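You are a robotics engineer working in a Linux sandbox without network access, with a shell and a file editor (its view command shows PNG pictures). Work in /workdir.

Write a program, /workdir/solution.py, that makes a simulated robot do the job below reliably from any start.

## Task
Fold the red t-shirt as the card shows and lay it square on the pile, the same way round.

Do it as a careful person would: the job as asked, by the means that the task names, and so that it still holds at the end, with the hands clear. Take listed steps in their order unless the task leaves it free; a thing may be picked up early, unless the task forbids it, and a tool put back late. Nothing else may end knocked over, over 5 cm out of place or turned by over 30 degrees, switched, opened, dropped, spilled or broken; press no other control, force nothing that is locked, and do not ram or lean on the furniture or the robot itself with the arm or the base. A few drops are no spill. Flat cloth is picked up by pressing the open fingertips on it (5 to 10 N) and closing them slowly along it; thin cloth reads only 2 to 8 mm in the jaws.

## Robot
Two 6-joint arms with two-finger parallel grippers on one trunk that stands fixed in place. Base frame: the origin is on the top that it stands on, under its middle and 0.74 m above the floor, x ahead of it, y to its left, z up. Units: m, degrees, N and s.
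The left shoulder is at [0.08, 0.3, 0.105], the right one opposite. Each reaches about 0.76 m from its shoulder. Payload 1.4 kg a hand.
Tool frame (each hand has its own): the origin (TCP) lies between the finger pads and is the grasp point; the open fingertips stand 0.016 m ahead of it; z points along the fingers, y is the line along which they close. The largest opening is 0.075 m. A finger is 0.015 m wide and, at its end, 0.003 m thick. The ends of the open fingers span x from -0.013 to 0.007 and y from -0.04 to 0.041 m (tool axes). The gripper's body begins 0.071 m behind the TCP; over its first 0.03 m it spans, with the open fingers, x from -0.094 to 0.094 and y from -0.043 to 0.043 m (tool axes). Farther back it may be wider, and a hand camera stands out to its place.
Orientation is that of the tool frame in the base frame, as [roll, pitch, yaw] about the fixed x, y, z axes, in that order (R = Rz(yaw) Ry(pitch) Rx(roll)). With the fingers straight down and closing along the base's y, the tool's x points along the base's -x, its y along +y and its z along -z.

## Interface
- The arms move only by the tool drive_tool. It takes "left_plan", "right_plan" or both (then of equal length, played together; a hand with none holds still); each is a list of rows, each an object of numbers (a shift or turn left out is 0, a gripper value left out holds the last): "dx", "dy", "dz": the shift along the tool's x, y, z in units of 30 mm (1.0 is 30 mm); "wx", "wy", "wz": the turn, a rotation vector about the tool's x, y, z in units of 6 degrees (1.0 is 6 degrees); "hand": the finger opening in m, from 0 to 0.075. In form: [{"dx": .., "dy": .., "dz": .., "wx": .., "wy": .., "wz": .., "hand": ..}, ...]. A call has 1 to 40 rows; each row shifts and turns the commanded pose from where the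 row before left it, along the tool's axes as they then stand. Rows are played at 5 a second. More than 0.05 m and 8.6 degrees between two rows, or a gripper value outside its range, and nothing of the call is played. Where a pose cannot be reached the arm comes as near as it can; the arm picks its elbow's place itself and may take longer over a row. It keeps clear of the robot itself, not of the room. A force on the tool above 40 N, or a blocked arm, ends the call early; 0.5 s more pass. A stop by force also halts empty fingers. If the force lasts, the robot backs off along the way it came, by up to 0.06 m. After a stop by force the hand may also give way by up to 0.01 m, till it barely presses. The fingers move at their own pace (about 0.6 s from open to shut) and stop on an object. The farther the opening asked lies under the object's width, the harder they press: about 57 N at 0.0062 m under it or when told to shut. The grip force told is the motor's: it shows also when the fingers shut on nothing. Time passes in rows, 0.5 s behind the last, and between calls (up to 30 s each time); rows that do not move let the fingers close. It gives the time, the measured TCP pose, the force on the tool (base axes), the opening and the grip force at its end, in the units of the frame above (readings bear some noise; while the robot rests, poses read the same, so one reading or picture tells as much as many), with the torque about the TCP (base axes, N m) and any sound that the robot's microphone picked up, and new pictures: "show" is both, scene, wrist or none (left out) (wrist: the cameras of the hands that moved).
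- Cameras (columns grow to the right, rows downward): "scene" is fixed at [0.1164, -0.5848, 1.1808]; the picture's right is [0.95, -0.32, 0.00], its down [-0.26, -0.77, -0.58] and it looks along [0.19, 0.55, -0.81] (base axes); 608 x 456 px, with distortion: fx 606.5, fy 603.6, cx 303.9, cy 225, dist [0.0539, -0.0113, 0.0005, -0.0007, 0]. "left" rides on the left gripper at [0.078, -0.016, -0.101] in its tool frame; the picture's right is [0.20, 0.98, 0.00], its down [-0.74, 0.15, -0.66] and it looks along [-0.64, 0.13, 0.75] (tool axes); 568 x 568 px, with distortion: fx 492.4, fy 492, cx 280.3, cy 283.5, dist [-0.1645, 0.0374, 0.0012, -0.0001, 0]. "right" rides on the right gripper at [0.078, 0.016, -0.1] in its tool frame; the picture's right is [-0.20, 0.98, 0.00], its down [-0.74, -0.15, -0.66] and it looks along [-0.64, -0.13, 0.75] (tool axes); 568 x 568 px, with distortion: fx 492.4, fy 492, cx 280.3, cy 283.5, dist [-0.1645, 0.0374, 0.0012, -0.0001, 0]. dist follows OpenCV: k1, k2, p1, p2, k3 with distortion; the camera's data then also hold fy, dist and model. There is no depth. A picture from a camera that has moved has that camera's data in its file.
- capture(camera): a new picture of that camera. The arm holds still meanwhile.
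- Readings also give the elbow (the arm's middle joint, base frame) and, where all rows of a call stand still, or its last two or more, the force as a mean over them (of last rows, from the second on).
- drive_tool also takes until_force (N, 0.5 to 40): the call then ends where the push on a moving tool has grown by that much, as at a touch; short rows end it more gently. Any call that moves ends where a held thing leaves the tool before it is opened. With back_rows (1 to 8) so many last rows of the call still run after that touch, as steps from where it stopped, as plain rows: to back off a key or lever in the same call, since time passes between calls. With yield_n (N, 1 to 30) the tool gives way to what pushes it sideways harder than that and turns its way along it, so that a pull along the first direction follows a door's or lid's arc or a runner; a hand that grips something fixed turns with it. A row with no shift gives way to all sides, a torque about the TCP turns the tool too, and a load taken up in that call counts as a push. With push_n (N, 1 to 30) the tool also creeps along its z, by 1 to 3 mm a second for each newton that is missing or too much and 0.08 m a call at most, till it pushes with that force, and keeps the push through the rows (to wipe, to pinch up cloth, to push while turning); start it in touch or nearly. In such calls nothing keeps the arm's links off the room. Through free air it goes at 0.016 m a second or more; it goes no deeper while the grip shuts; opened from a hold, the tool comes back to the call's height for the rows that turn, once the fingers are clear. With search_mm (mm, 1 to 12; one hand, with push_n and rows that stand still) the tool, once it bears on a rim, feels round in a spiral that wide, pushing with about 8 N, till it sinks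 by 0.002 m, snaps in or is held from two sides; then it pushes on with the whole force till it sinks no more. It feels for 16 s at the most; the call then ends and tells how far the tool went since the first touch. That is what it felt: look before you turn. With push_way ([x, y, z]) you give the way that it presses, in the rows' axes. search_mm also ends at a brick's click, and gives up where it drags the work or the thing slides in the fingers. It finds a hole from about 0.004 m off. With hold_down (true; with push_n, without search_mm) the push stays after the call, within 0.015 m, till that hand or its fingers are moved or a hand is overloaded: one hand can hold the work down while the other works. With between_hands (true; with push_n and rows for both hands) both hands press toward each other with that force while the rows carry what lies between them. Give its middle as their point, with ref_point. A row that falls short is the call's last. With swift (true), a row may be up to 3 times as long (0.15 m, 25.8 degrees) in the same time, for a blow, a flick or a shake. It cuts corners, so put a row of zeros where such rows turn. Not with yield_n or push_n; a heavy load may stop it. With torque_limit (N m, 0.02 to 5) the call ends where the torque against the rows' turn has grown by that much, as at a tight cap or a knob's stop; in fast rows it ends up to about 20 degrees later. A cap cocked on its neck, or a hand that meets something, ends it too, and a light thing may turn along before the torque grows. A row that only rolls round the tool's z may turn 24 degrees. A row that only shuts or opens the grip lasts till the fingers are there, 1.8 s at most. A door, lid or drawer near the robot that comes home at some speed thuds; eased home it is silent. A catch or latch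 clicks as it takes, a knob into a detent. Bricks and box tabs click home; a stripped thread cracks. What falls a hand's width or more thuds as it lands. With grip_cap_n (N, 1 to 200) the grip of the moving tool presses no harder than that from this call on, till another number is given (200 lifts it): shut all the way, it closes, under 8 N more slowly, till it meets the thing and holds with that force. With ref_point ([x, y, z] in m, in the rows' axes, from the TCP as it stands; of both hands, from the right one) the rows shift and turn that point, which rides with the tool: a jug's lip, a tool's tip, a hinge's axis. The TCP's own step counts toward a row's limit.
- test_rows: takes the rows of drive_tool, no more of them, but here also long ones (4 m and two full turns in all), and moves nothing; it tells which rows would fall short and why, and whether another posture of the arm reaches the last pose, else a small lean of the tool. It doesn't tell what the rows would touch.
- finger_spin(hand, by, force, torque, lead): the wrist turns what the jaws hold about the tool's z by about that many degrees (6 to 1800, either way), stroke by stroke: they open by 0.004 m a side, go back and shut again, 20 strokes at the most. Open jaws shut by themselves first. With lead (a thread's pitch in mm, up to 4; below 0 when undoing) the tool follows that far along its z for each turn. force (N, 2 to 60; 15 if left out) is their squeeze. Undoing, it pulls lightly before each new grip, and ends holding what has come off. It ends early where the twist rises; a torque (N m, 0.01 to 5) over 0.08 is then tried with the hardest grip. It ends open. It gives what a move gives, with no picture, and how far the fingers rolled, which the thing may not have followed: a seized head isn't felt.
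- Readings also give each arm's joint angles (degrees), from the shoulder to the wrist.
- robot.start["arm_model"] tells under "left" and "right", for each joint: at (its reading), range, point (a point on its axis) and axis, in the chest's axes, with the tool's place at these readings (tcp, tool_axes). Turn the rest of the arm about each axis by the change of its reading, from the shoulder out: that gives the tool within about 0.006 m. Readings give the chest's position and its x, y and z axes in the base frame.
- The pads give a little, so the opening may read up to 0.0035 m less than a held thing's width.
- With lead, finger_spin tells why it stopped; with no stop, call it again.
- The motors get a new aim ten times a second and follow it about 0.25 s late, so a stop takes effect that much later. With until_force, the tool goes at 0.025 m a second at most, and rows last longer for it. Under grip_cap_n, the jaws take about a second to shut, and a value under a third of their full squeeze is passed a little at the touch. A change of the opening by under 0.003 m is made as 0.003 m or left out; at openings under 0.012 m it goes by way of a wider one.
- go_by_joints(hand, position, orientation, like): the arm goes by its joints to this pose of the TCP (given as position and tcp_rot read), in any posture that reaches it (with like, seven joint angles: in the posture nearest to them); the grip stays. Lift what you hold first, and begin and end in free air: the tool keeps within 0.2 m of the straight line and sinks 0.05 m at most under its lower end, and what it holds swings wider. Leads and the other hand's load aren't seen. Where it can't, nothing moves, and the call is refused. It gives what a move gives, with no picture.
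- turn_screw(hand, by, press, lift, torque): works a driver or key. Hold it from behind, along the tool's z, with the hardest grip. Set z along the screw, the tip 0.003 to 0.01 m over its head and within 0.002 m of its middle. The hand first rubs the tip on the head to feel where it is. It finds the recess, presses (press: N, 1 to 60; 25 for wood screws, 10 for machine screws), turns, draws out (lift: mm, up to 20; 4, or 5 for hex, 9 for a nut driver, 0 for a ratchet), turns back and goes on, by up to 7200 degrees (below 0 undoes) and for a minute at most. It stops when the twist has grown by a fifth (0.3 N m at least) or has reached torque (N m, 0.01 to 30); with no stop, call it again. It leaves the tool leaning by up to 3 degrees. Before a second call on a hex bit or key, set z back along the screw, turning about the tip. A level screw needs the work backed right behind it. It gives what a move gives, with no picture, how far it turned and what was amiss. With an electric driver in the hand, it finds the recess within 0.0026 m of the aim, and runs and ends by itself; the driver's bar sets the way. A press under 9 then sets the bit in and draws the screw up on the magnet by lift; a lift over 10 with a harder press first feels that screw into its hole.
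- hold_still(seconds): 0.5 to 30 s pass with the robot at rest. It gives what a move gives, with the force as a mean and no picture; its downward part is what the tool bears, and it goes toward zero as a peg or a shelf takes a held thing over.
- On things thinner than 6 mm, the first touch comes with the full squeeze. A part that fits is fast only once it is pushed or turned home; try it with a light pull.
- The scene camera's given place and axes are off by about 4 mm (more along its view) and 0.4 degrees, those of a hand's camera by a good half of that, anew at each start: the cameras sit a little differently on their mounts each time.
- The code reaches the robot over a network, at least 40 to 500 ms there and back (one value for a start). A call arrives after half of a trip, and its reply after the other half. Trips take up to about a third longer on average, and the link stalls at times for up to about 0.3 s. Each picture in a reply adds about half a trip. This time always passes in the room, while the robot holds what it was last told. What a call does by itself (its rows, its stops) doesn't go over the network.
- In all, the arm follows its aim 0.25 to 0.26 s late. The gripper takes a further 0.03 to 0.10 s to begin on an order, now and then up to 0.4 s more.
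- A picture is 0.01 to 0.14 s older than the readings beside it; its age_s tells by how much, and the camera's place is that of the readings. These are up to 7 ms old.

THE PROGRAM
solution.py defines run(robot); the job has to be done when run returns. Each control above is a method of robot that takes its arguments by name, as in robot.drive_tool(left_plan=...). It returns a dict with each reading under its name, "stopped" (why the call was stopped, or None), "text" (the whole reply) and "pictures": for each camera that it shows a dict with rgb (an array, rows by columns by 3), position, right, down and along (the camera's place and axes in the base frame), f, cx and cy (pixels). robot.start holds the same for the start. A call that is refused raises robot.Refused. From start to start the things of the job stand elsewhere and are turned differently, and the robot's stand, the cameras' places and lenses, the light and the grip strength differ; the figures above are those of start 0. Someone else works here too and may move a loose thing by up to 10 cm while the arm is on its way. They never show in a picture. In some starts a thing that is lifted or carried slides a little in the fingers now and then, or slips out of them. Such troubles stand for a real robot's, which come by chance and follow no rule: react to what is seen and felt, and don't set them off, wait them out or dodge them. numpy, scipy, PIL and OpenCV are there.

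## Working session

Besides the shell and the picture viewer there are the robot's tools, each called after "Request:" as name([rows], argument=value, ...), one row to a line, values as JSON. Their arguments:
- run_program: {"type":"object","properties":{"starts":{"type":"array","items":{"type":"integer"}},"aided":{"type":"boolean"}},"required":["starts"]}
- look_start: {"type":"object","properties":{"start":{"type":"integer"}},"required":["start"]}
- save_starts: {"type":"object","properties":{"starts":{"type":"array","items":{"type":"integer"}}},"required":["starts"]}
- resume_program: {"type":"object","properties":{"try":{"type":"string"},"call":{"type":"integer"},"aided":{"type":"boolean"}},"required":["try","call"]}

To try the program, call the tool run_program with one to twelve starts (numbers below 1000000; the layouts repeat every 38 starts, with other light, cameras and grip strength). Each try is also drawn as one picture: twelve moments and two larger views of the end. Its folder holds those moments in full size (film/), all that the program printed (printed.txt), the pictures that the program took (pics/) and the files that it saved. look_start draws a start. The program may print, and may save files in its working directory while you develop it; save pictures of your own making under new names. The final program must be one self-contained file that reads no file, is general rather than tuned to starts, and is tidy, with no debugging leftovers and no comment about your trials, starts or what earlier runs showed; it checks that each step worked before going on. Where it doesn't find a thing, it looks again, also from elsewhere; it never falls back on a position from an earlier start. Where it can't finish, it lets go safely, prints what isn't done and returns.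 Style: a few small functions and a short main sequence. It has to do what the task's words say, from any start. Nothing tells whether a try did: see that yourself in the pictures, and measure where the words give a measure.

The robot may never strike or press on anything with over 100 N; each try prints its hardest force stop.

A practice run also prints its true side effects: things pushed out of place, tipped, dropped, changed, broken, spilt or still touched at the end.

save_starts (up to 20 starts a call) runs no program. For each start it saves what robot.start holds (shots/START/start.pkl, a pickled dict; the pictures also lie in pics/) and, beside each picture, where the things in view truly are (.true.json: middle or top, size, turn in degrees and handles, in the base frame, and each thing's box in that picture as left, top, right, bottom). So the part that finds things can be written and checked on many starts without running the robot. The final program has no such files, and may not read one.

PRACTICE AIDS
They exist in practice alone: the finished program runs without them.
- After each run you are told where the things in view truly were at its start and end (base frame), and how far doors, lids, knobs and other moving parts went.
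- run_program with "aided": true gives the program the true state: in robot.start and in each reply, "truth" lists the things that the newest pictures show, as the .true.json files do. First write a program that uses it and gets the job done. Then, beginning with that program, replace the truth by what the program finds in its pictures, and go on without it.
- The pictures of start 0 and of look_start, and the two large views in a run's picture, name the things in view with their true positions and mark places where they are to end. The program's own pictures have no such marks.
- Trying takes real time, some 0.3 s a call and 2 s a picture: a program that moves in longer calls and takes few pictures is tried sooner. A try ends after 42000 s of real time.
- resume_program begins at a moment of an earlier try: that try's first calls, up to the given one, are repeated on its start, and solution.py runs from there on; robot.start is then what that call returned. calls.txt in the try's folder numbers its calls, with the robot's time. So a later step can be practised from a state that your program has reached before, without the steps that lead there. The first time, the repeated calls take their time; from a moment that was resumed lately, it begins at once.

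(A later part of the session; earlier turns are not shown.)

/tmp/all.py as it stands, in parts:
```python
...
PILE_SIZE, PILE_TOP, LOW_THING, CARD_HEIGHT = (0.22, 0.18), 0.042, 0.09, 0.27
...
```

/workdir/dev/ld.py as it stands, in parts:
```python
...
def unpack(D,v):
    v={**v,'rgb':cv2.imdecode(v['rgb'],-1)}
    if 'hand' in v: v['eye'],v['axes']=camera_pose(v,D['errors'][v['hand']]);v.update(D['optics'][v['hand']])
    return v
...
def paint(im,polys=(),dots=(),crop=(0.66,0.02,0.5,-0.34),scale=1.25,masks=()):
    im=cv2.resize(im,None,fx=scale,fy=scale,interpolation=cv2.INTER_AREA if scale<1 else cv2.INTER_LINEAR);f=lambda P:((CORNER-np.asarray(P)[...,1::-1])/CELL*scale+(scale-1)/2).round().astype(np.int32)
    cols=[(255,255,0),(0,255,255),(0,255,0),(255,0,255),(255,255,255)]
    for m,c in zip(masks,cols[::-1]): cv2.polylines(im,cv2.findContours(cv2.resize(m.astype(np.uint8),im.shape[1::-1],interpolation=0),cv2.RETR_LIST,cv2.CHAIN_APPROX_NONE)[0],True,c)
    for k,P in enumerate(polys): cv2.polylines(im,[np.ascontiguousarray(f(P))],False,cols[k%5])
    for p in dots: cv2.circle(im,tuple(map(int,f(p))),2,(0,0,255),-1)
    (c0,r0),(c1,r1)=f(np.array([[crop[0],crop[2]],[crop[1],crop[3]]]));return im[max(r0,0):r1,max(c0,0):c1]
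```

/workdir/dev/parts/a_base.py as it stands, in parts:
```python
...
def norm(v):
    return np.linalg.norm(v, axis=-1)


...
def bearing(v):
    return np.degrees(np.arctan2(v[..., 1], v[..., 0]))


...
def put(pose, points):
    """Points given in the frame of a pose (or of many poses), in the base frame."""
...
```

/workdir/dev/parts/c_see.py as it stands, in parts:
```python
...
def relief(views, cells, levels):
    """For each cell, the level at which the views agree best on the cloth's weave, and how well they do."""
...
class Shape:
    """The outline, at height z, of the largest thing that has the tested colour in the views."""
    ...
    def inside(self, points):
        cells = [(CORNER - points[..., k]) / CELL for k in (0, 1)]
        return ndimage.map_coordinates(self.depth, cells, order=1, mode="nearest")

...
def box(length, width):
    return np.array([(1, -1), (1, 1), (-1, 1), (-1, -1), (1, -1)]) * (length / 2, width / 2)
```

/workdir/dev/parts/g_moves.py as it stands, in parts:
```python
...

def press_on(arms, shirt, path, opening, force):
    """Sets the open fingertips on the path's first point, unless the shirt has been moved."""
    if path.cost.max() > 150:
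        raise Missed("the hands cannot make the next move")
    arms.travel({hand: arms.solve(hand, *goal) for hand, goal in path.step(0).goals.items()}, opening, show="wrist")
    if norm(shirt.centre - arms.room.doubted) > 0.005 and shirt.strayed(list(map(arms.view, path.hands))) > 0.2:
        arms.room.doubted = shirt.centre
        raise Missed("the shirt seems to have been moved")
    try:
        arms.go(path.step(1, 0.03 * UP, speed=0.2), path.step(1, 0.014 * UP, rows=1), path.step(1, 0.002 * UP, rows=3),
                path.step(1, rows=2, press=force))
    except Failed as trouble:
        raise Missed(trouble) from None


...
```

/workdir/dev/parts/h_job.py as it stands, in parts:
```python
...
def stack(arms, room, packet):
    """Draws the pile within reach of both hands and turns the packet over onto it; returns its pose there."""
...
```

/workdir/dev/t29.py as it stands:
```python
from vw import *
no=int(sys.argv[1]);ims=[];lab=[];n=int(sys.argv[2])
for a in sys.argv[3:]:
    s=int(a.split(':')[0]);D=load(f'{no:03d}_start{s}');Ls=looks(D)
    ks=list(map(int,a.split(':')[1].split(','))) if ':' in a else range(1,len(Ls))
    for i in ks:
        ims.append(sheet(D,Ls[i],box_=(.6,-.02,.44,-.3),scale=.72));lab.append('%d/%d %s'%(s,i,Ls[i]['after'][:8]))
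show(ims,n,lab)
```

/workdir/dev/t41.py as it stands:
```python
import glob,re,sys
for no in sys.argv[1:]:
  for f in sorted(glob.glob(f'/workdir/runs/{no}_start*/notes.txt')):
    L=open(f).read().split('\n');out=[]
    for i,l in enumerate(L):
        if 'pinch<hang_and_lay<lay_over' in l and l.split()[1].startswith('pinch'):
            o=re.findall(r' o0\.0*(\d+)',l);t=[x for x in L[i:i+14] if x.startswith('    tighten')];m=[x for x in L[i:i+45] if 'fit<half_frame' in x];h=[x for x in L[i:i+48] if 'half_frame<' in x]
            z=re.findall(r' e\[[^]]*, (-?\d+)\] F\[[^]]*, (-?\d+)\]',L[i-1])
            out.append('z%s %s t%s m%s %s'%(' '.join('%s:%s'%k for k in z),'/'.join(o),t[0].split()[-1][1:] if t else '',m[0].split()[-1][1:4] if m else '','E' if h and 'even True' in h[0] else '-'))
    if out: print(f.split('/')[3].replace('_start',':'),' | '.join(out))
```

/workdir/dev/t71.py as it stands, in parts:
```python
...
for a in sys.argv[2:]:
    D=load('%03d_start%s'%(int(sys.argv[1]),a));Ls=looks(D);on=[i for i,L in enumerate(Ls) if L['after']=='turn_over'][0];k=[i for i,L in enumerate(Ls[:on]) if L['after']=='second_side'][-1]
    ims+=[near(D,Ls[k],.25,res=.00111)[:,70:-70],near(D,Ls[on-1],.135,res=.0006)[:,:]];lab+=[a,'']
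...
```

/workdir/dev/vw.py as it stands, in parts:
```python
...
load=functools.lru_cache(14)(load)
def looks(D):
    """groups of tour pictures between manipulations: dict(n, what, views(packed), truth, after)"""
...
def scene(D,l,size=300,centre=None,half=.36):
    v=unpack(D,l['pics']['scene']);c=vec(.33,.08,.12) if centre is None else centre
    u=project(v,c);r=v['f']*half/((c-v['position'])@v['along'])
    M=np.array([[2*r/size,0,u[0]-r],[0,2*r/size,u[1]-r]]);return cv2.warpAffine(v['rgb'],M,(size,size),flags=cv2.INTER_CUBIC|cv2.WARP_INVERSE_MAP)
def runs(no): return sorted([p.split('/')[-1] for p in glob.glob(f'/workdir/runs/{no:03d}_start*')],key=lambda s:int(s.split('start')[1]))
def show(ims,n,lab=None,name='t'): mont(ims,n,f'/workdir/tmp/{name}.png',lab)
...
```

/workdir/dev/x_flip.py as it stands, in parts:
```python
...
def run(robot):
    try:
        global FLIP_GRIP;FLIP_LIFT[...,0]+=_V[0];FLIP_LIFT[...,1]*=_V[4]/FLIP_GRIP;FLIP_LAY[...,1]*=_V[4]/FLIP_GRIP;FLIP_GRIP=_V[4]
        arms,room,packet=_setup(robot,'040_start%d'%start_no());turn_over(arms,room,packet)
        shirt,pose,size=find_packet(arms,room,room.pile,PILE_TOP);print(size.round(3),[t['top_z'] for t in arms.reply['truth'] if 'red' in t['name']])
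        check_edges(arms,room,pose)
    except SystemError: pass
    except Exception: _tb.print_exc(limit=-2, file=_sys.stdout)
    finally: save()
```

View /workdir/tmp/t.png

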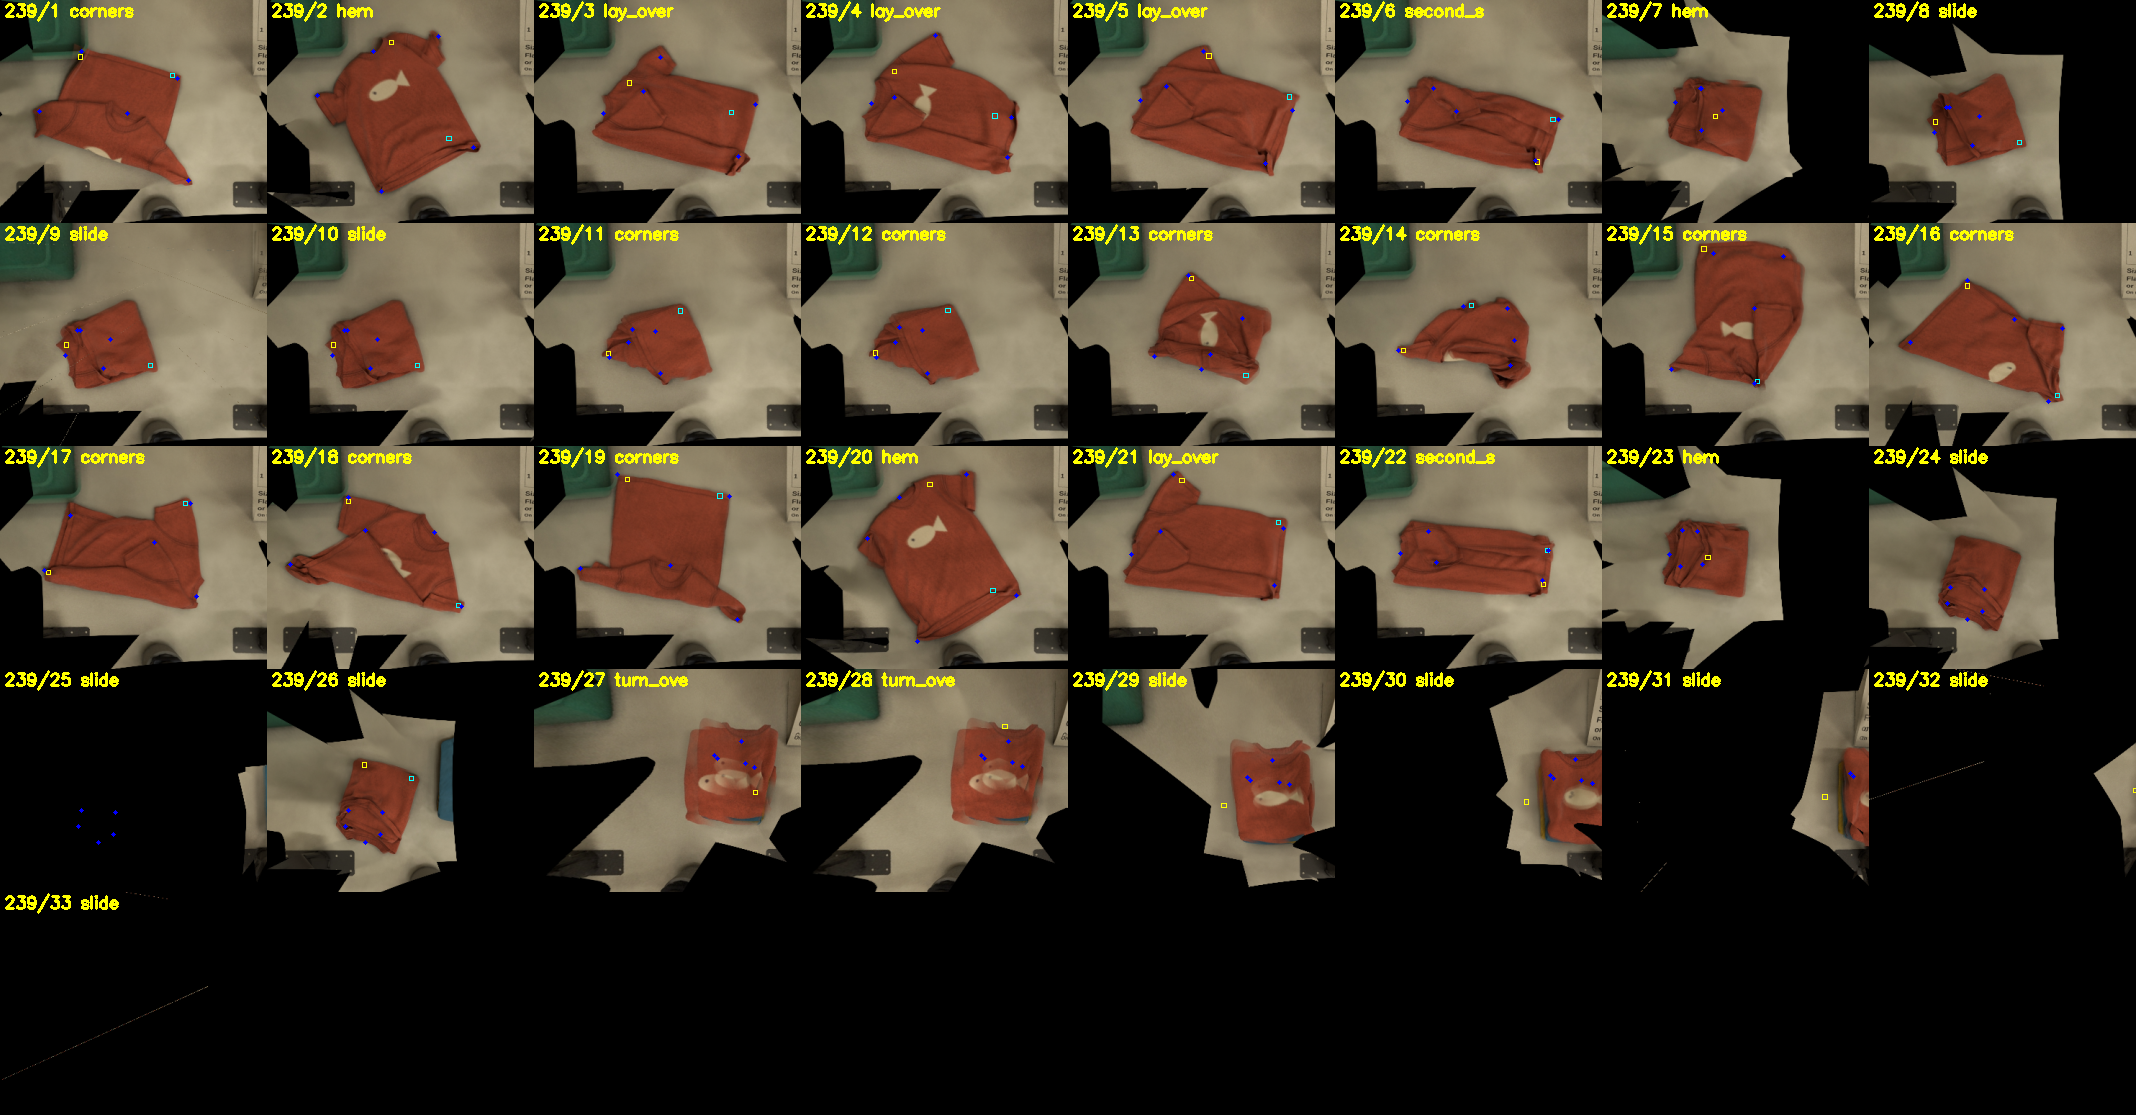

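```bash
cd /workdir/dev; cat > t72.py <<'E'
# when do other things move (outside of slides)
from vw import *
for r in runs(int(sys.argv[1])):
    D=load(r);last={};o=[]
    for l in D['log']:
        for t in (l['truth'] or []) if l['pics'] else []:
            if 'red' in t['name'] or 'yaw' not in t: continue
            c=np.r_[np.array(t['centre'][:2])*1e3,t['yaw']];k=t['name'].replace('folded ','').replace('folding ','')[:4]
            if k in last and norm(c-last[k][0])>5 and not any('slide' in m['names'] or 'press_on'==m['names'][0] and 'bring' in m['names'] for m in D['log'] if last[k][1]<m['n']<=l['n'] and k in('blue','yell')): o.append('%s #%d-%d %s %s'%(k,last[k][1],l['n'],l['names'][1][:9],str((c-last[k][0]).round().astype(int)).replace('  ',' ')))
            last[k]=c,l['n']
    print(r[9:],*o,sep=' | ')
E
python t72.py 40; python t29.py 40 8 262:1,2,3,4,5,6,7,8,9,10,11,12,13,14,15,16,17,18,19,20,21,22,23,24
```

```text
231 | blue #233-234 turn_over [ 7 -5 0] | yell #233-234 turn_over [ 6 -5 0]
232 | blue #56-58 hang_and_ [12 3 -1] | blue #270-272 heap_up [ 8 4 -4] | yell #270-272 heap_up [11 7 -3]
233 | blue #442-444 turn_over [14 -2 4] | yell #442-444 turn_over [ 6 -1 3] | blue #446-447 turn_over [ 4 -3 1]
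235
239 | wash #94-96 hang_and_ [ 7 15 0] | wash #483-485 hang_and_ [9 1 3] | blue #661-662 turn_over [-5 1 0] | yell #661-662 turn_over [-5 1 0]
240 | blue #292-293 turn_over [12 -5 1] | yell #292-293 turn_over [12 -5 1]
244 | blue #235-237 turn_over [20 0 5] | blue #239-240 turn_over [ 8 -4 0] | yell #239-240 turn_over [ 7 -3 0]
248
250 | blue #243-244 turn_over [ 5 -3 1] | yell #243-244 turn_over [ 6 -3 1]
254
259 | blue #254-256 turn_over [ 8 -6 -1]
262 | blue #707-708 turn_over [-2 -9 1] | yell #707-708 turn_over [-2 -8 1]
```

View /workdir/tmp/t.png

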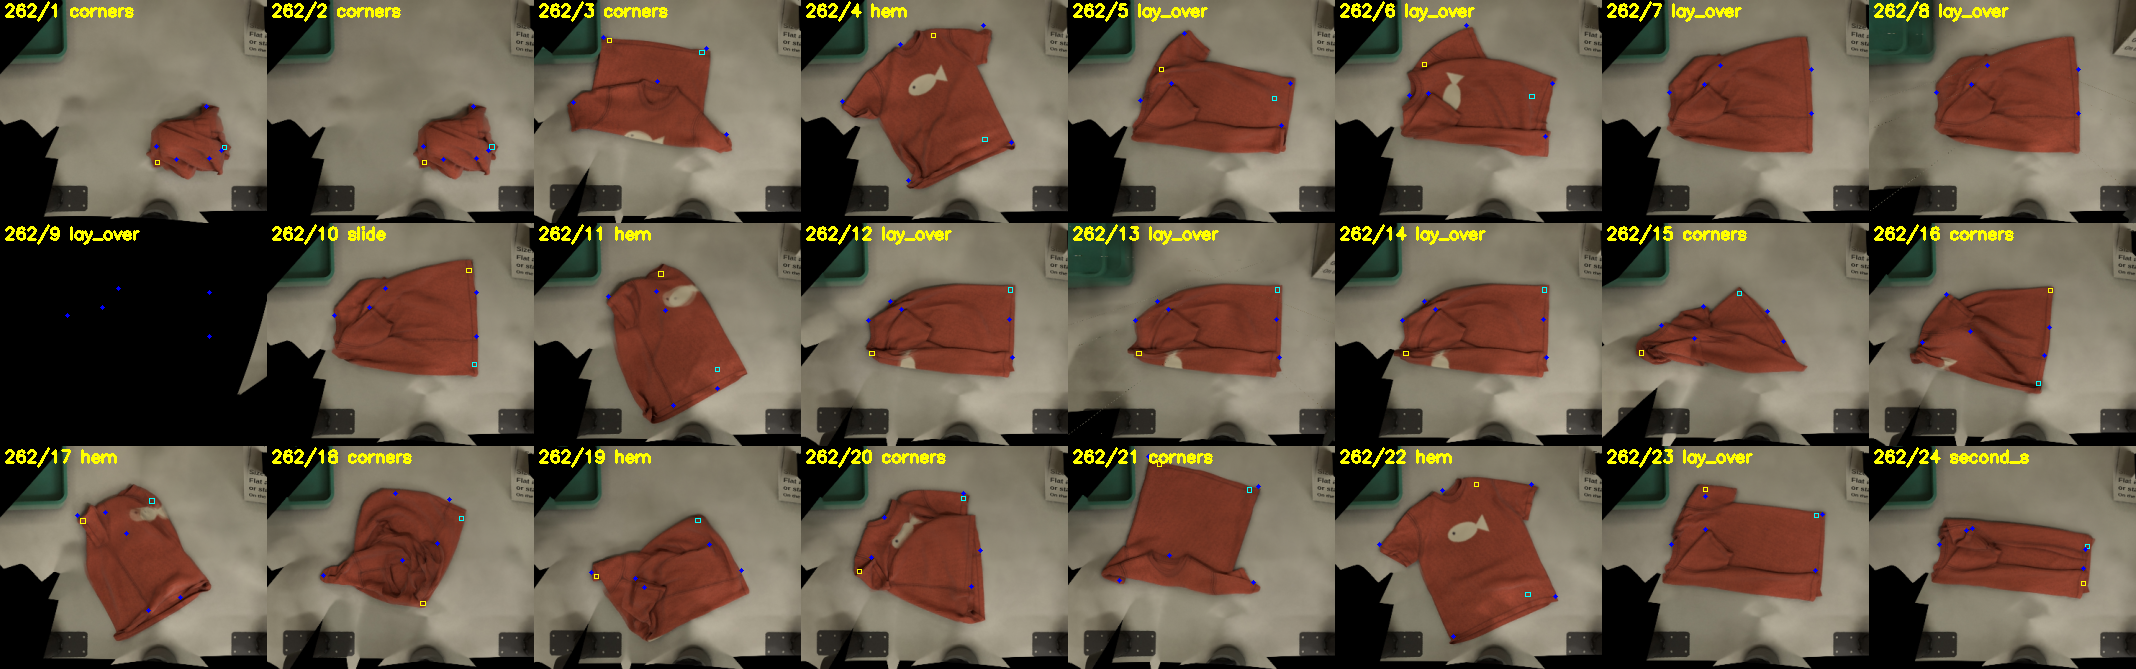

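```bash
cd /workdir/dev; grep -B2 -A3 "^#94 \|^#483 " ../runs/040_start239/notes.txt | grep -v strayed | cut -c1-200; grep -B2 -A3 "^#56 " ../runs/040_start232/notes.txt | grep -v strayed | cut -c1-200; cat > /tmp/q.py <<'E'
from vw import *
ims=[]
for s,ns in ((239,(96,485)),(232,(58,))):
    D=load('040_start%d'%s)
    for n in ns:
        l=[l for l in D['log'] if l['n']==n][0];ims.append(scene(D,l,450,l['tips']['left'][0],.2));print(l['tips']['left'][1][:,[0,2]].T.round(2).tolist(),[{k:t[k] for k in('centre','size','yaw')} for t in l['truth'] if 'wash' in t['name']])
    r=D['room'];im=np.dstack([90*r['free']+40]*3).astype(np.uint8);im[...,2]=np.clip(im[...,2]+r['fixed']*600,0,255);t=[t for t in l['truth'] if 'wash' in t['name']]
    ims.append(paint(im,[put(o['centre'][:2]+[o['yaw']],box(*o['size'][:2])) for o in t],crop=(.8,-.1,.65,-.25),scale=1))
show(ims,5)
E
PYTHONPATH=. python /tmp/q.py
```

```text
    hem_corners<spread_out [[0.393, -0.062, 0.0], [0.473, 0.237, 0.0]]
    path pinch [23, 31, 0, 1, 1, 1, 0, 0, 0, 1, 1, 1, 0] spins [180, 0] cpu 40 rss 576
#94 press_on<pinch<hang_and_lay t=212 real=5 rows=9S l[442, 221, 88] e[-1, 1, -2] F[0, 0, -1] o0.0400 r[388, -38, 88] e[-3, -3, -2] F[-5, -3, -3] o0.0400
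#95 press_on<pinch<hang_and_lay t=214 real=15 rows=5 l[442, 221, 2] e[-1, 2, 2] F[-1, 0, 9] o0.0400 r[393, -35, 4] e[2, 1, 3] F[0, 0, 11] o0.0400
#96 pinch<hang_and_lay<lay_by_hem t=217 real=35 rows=3 l[443, 222, 20] e[0, 2, 0] F[-1, -1, -3] o0.0042 r[390, -35, 14] e[-2, 1, -6] F[-2, -1, -2] o0.0022
--
    hem_corners<spread_out None
    path pinch [14, 18, 0, 1, 3, 3, 0, 0, 0, 0, 0, 0, 0] spins [0, 165] cpu 121 rss 755
#483 press_on<pinch<hang_and_lay t=1079 real=3 rows=6S l[448, 216, 88] e[2, 0, -2] F[0, 0, 0] o0.0400 r[159, -89, 89] e[1, 0, -1] F[0, -1, 0] o0.0400
#484 press_on<pinch<hang_and_lay t=1081 real=5 rows=5 l[448, 216, 5] e[1, -1, 5] F[-2, 0, 14] o0.0400 r[158, -89, 3] e[0, 0, 3] F[-1, 0, 13] o0.0398
#485 pinch<hang_and_lay<lay_by_corners t=1087 real=37 rows=3 l[446, 218, 17] e[0, 2, -3] F[0, 1, -3] o0.0039 r[156, -87, 21] e[-2, 2, 1] F[0, 1, -1] o0.0031
    hem_corners<spread_out None
    path pinch [1, 62, 0, 1, 1, 1, 0, 0, 0, 1, 9, 13, 8] spins [0, 135] cpu 38 rss 577
#56 press_on<pinch<hang_and_lay t=131 real=4 rows=13 l[421, 311, 87] e[-2, 3, -3] F[-4, 0, -1] o0.0400 r[296, 168, 89] e[1, 1, -2] F[-3, -6, -2] o0.0400
#57 press_on<pinch<hang_and_lay t=133 real=11 rows=5 l[419, 306, 2] e[-3, 0, 2] F[-3, -1, 11] o0.0400 r[298, 173, 1] e[1, 5, 1] F[2, 1, 11] o0.0400
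#58 pinch<hang_and_lay<lay_by_corners t=139 real=81 rows=3 l[420, 308, 17] e[-1, 2, -3] F[0, 0, -3] o0.0035 r[294, 168, 13] e[-3, 0, -7] F[2, 2, 0] o0.0026Traceback (most recent call last):
  File "/tmp/q.py", line 1, in <module>
    from vw import *
  File "/workdir/dev/vw.py", line 1, in <module>
    from ld import *
  File "/workdir/dev/ld.py", line 2, in <module>
    exec(''.join(open(f).read() for f in sorted(glob.glob('/workdir/dev/parts/*.py'))))
    ~~~~^^^^^^^^^^^^^^^^^^^^^^^^^^^^^^^^^^^^^^^^^^^^^^^^^^^^^^^^^^^^^^^^^^^^^^^^^^^^^^^
  File "<string>", line 10, in <module>
ModuleNotFoundError: No module named 'cv2'
```

View /workdir/tmp/t.png

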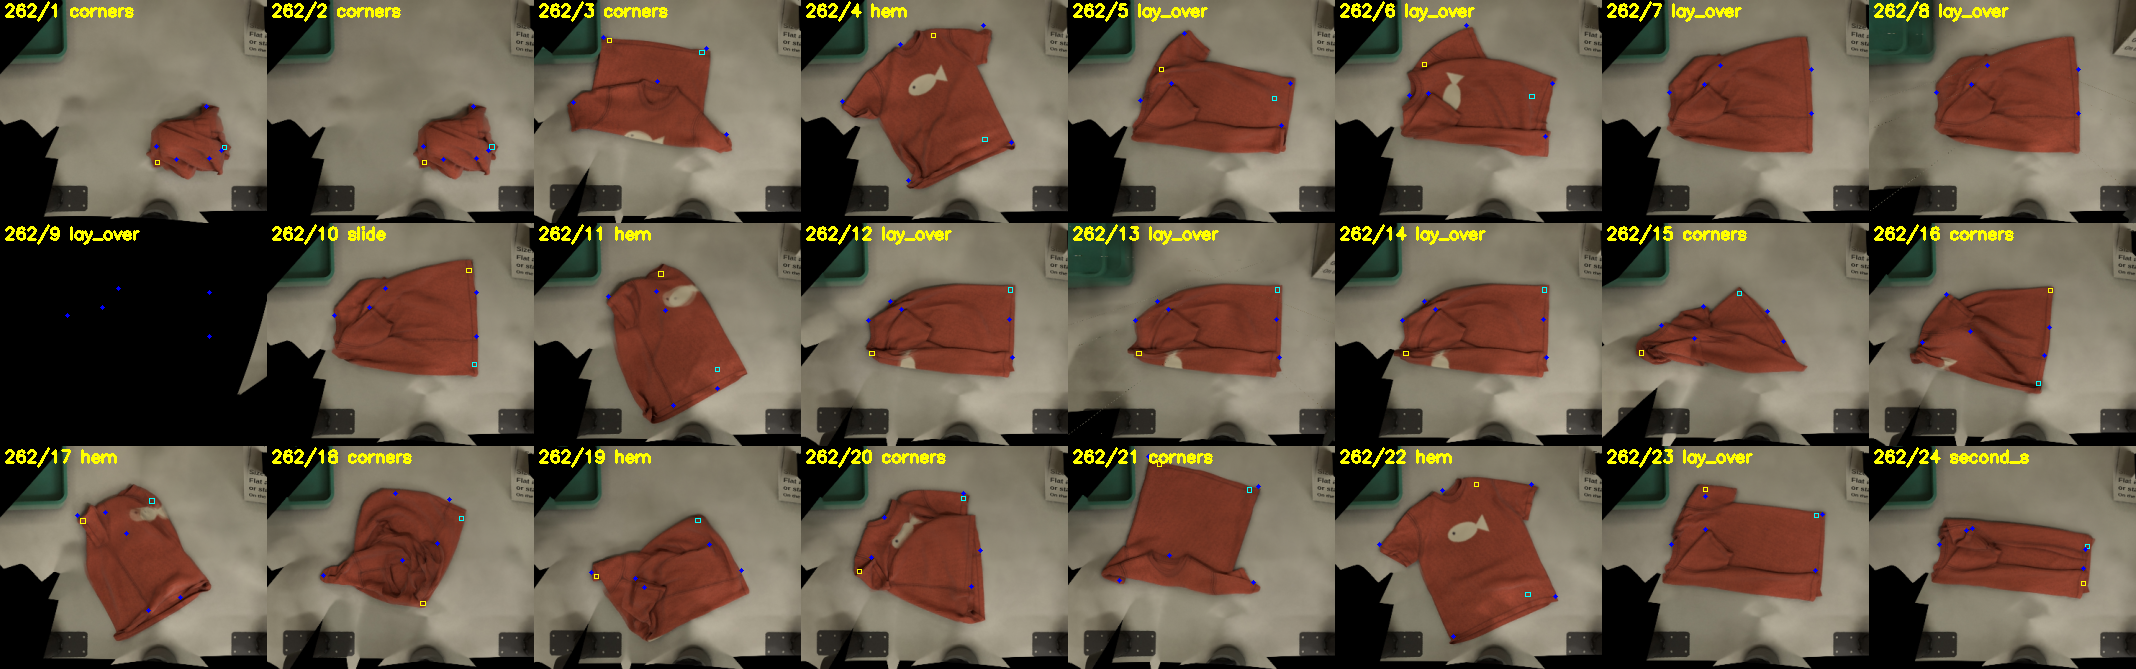

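```bash
cd /workdir/dev; cp /tmp/q.py q.py; python q.py; cat /tmp/all.txt
```

```text
[[0.44, 0.75, 0.49], [0.24, 0.43, -0.87]] [{'centre': [0.552, 0.385, 0.043], 'size': [0.3, 0.23, 0.085], 'yaw': -88.0}]
[[-0.69, -0.5, -0.52], [0.4, 0.33, -0.85]] [{'centre': [0.561, 0.387, 0.043], 'size': [0.3, 0.23, 0.085], 'yaw': -85.0}]
[[-0.95, 0.18, -0.25], [0.25, -0.04, -0.97]] []
```

View /workdir/tmp/t.png

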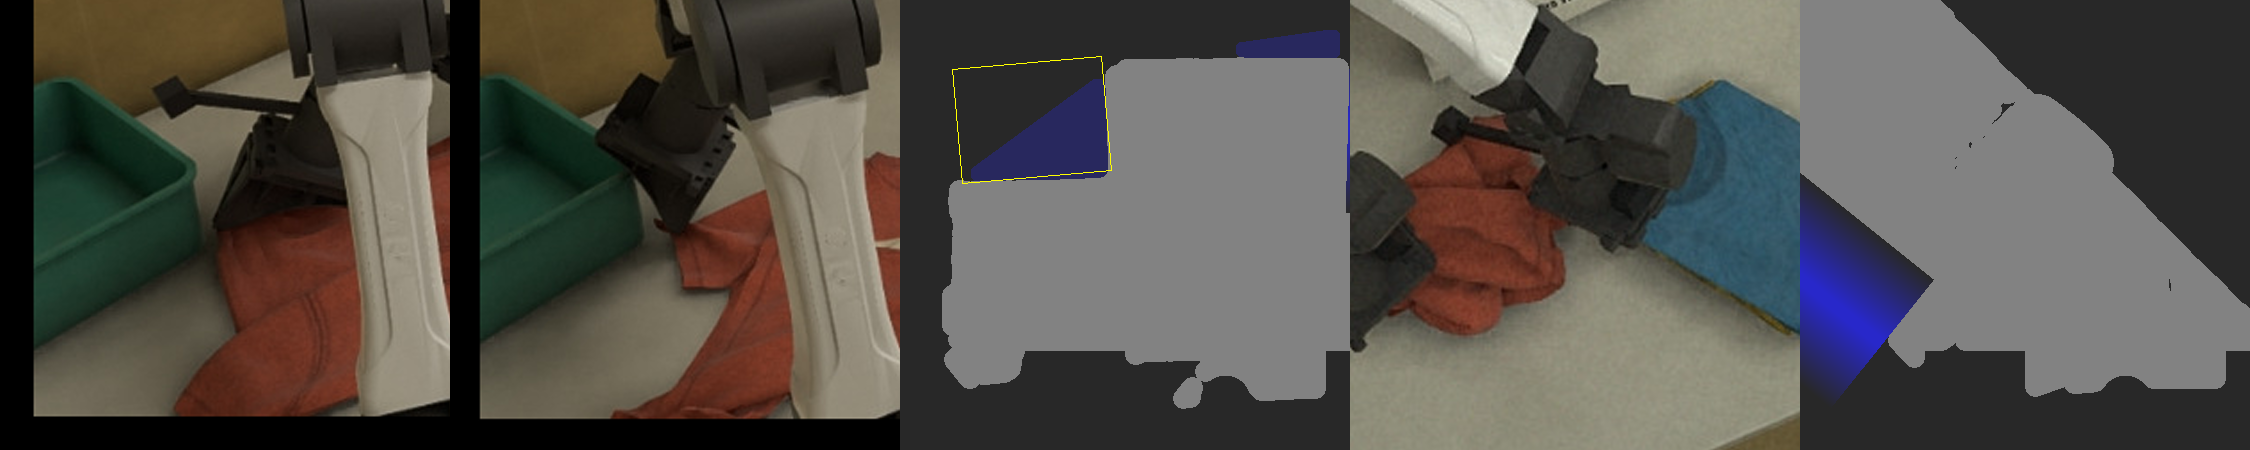

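```bash
cd /workdir/dev; python t41.py 040 | cut -c1-170; cat /tmp/all.txt
```

```text
040:231 z2:11 3:15 40/34 t.327 m.33 E | z1:9 2:13 38/42 t.345 m.28 E
040:232 z1:14 2:12 35/29 t.348 m.58 E | z1:12 1:13 35/29 t.364 m.22 E
040:233 z3:9 3:12 29/29 t.333 m.47 E | z2:12 4:12 29/32 t.349 m.35 E
040:235 z0:12 2:13 26/29 t.359 m.33 E | z-1:8 2:11 36/36 t.365 m.23 E
040:239 z6:12 3:14 31/31 t.338 m.39 - | z3:13 2:13 42/31 t.323 m.51 - | z4:12 2:13 48/39 t.332 m.46 E | z3:14 6:17 28/56 t.363 m.32 E
040:240 z3:10 5:15 34/31 t.353 m.20 E | z2:11 5:17 29/31 t.363 m.18 E
040:244 z4:13 6:17 34/32 t.353 m.30 E | z3:14 4:14 30/30 t.36 m.31 E
040:248 z3:15 1:11 35/30 t.34 m.33 E | z1:13 0:11 37/32 t.363 m.28 E
040:250 z3:12 4:17 32/29 t.344 m.26 E | z1:13 2:14 29/32 t.36 m.26 E
040:254 z4:15 2:12 32/32 t.343 m.39 E
040:259 z2:12 5:15 41/30 t.355 m.41 E | z1:15 4:13 44/30 t.362 m.32 E
040:262 z4:11 7:17 40/32 t.343 m.36 E | z1:11 3:14 34/37 t.348 m.54 E | z1:11 2:14 25/22 t.35 m.92 - | z4:14 5:17 40/29 t.336 m.61 - | z5:9 6:19 33/39 t.377 m.41 E
```

```bash
cd /workdir/dev; for r in 028 029 030 031 032 033 034 035 036 040; do python t41.py $r 2>/dev/null; done | tr '|' '\n' | grep -o "[0-9]*/[0-9]* t.*" | awk '{split($1,a,"/"); m=a[1]<a[2]?a[1]:a[2]; n[m]++; s[m]=s[m]" "$3$4} END{for(k in n) if(k<29) print k,n[k],s[k]; else t+=n[k]; print "rest",t}' | sort -n; sleep 420; cat /tmp/all.txt
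```

```text
rest 54
21 1  m.63-
22 1  m.92-
25 2  m.25E m.32-
26 3  m.45- m.27E m.33E
27 3  m.28E m.64- m.56-
28 5  m.22- m.19E m.32- m.79- m.32E
```

```bash
sleep 300; cat /tmp/all.txt; wc -l /tmp/a.txt /tmp/b.txt
```

```text
   0 /tmp/a.txt
  30 /tmp/b.txt
  30 total
```

```bash
cd /workdir/dev; cat > t73.py <<'E'
# relief of the stack: first look and the look after pats
from vw import *
ims=[];lab=[]
for r in [r for a in sys.argv[1:] for r in (runs(int(a)) if ':' not in a else ['%03d_start%s'%(int(a.split(':')[0]),s) for s in a.split(':')[1].split(',')])]:
    D=load(r);Ls=[L for L in looks(D) if L['truth'] and L['truth']['centre'][2]>.04]
    for L in Ls[:2]:
        t=L['truth'];V=[unpack(D,v) for v in L['views']];sh=Shape(V,is_red,.056,.1);g=np.r_[sh.centre[:2],bearing(np.array(t['neck'])-sh.centre)]
        cells=put(g,np.stack(np.meshgrid(np.arange(.13,-.13,-.001),np.arange(.11,-.11,-.001),indexing='ij'),-1));H,Q=relief(V,cells,PILE_TOP+np.arange(0,.06,.002));H-=PILE_TOP;ok=(Q>.15)&(sh.inside(cells)>.004)
        im=cv2.applyColorMap(np.clip(H/.048*255,0,255).astype(np.uint8),cv2.COLORMAP_JET)[...,::-1]*ok[...,None];ims.append(np.ascontiguousarray(im));lab.append('%s t%d m%d'%(r[9:],t['top_z']*1e3-42,np.median(H[ok])*1e3))
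show(ims,8,lab)
E
python t73.py 43 44 40:235,240,248,250,254,259,239; cat /tmp/all.txt
```

```text
(no output)
```

View /workdir/tmp/t.png

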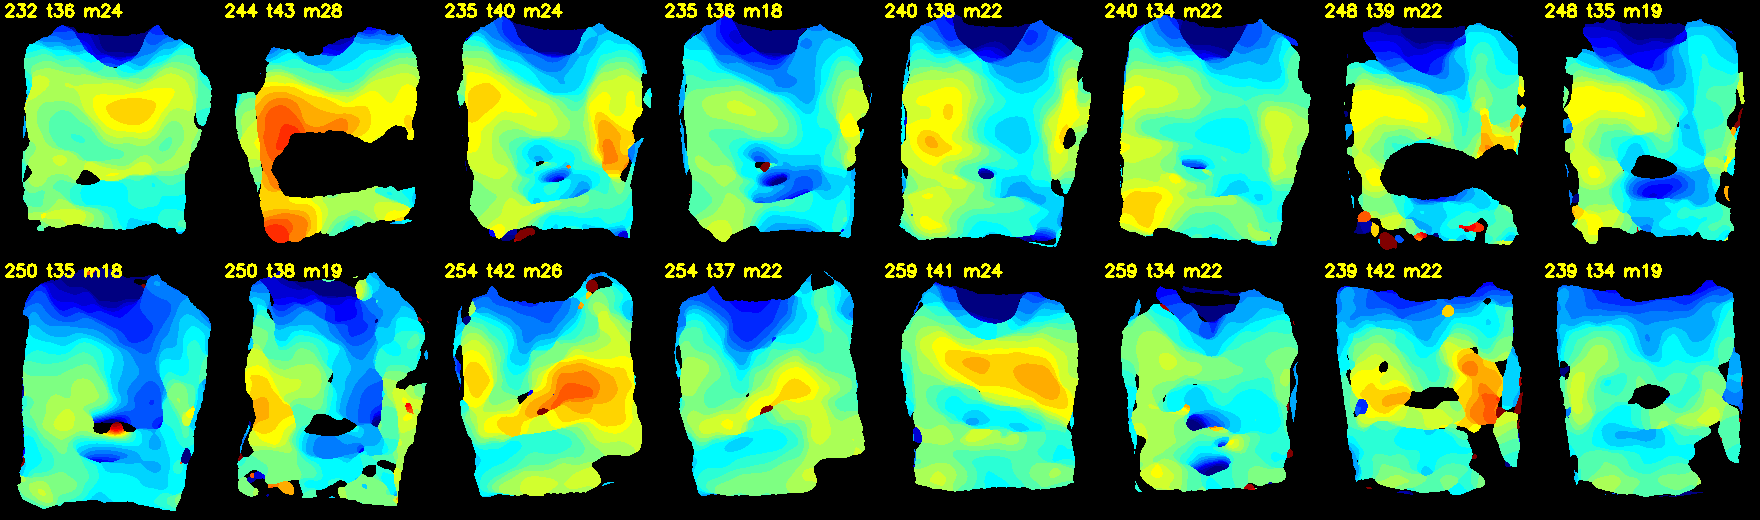

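```bash
cd /workdir/dev; ps aux | grep -c "[p]ython"; wc /tmp/all.txt /tmp/a.txt /tmp/b.txt; cat /tmp/all.txt | cut -c1-200 | head -60; cat all4.sh
```

```text
2
   0    0    0 /tmp/all.txt
   0    0    0 /tmp/a.txt
  30  555 2152 /tmp/b.txt
  30  555 2152 total
export OMP_NUM_THREADS=1 OPENBLAS_NUM_THREADS=1
(K=2 python3 fk4.py ${1:-0 1 2 3 5 7 8 13 14 15 16 17 18 22 23 24 27 29 30 32 36 37} > /tmp/a.txt 2>&1 &  python3 fk4.py ${2:-4 9 20 33 28 6 31 10 25 12 19 21 11f 26f 34f} > /tmp/b.txt 2>&1; wait); cat /tmp/a.txt /tmp/b.txt | sed 's/The shirt is folded and lies on the pile.//; s/t [0-9]* calls [0-9]* cpu [0-9]* |//; s/aside //; s/Not done.*//' | tr '\n' ' ' | sed 's/==/\n/g' | tr -s ' \t' ' ' | cut -c1-220
```

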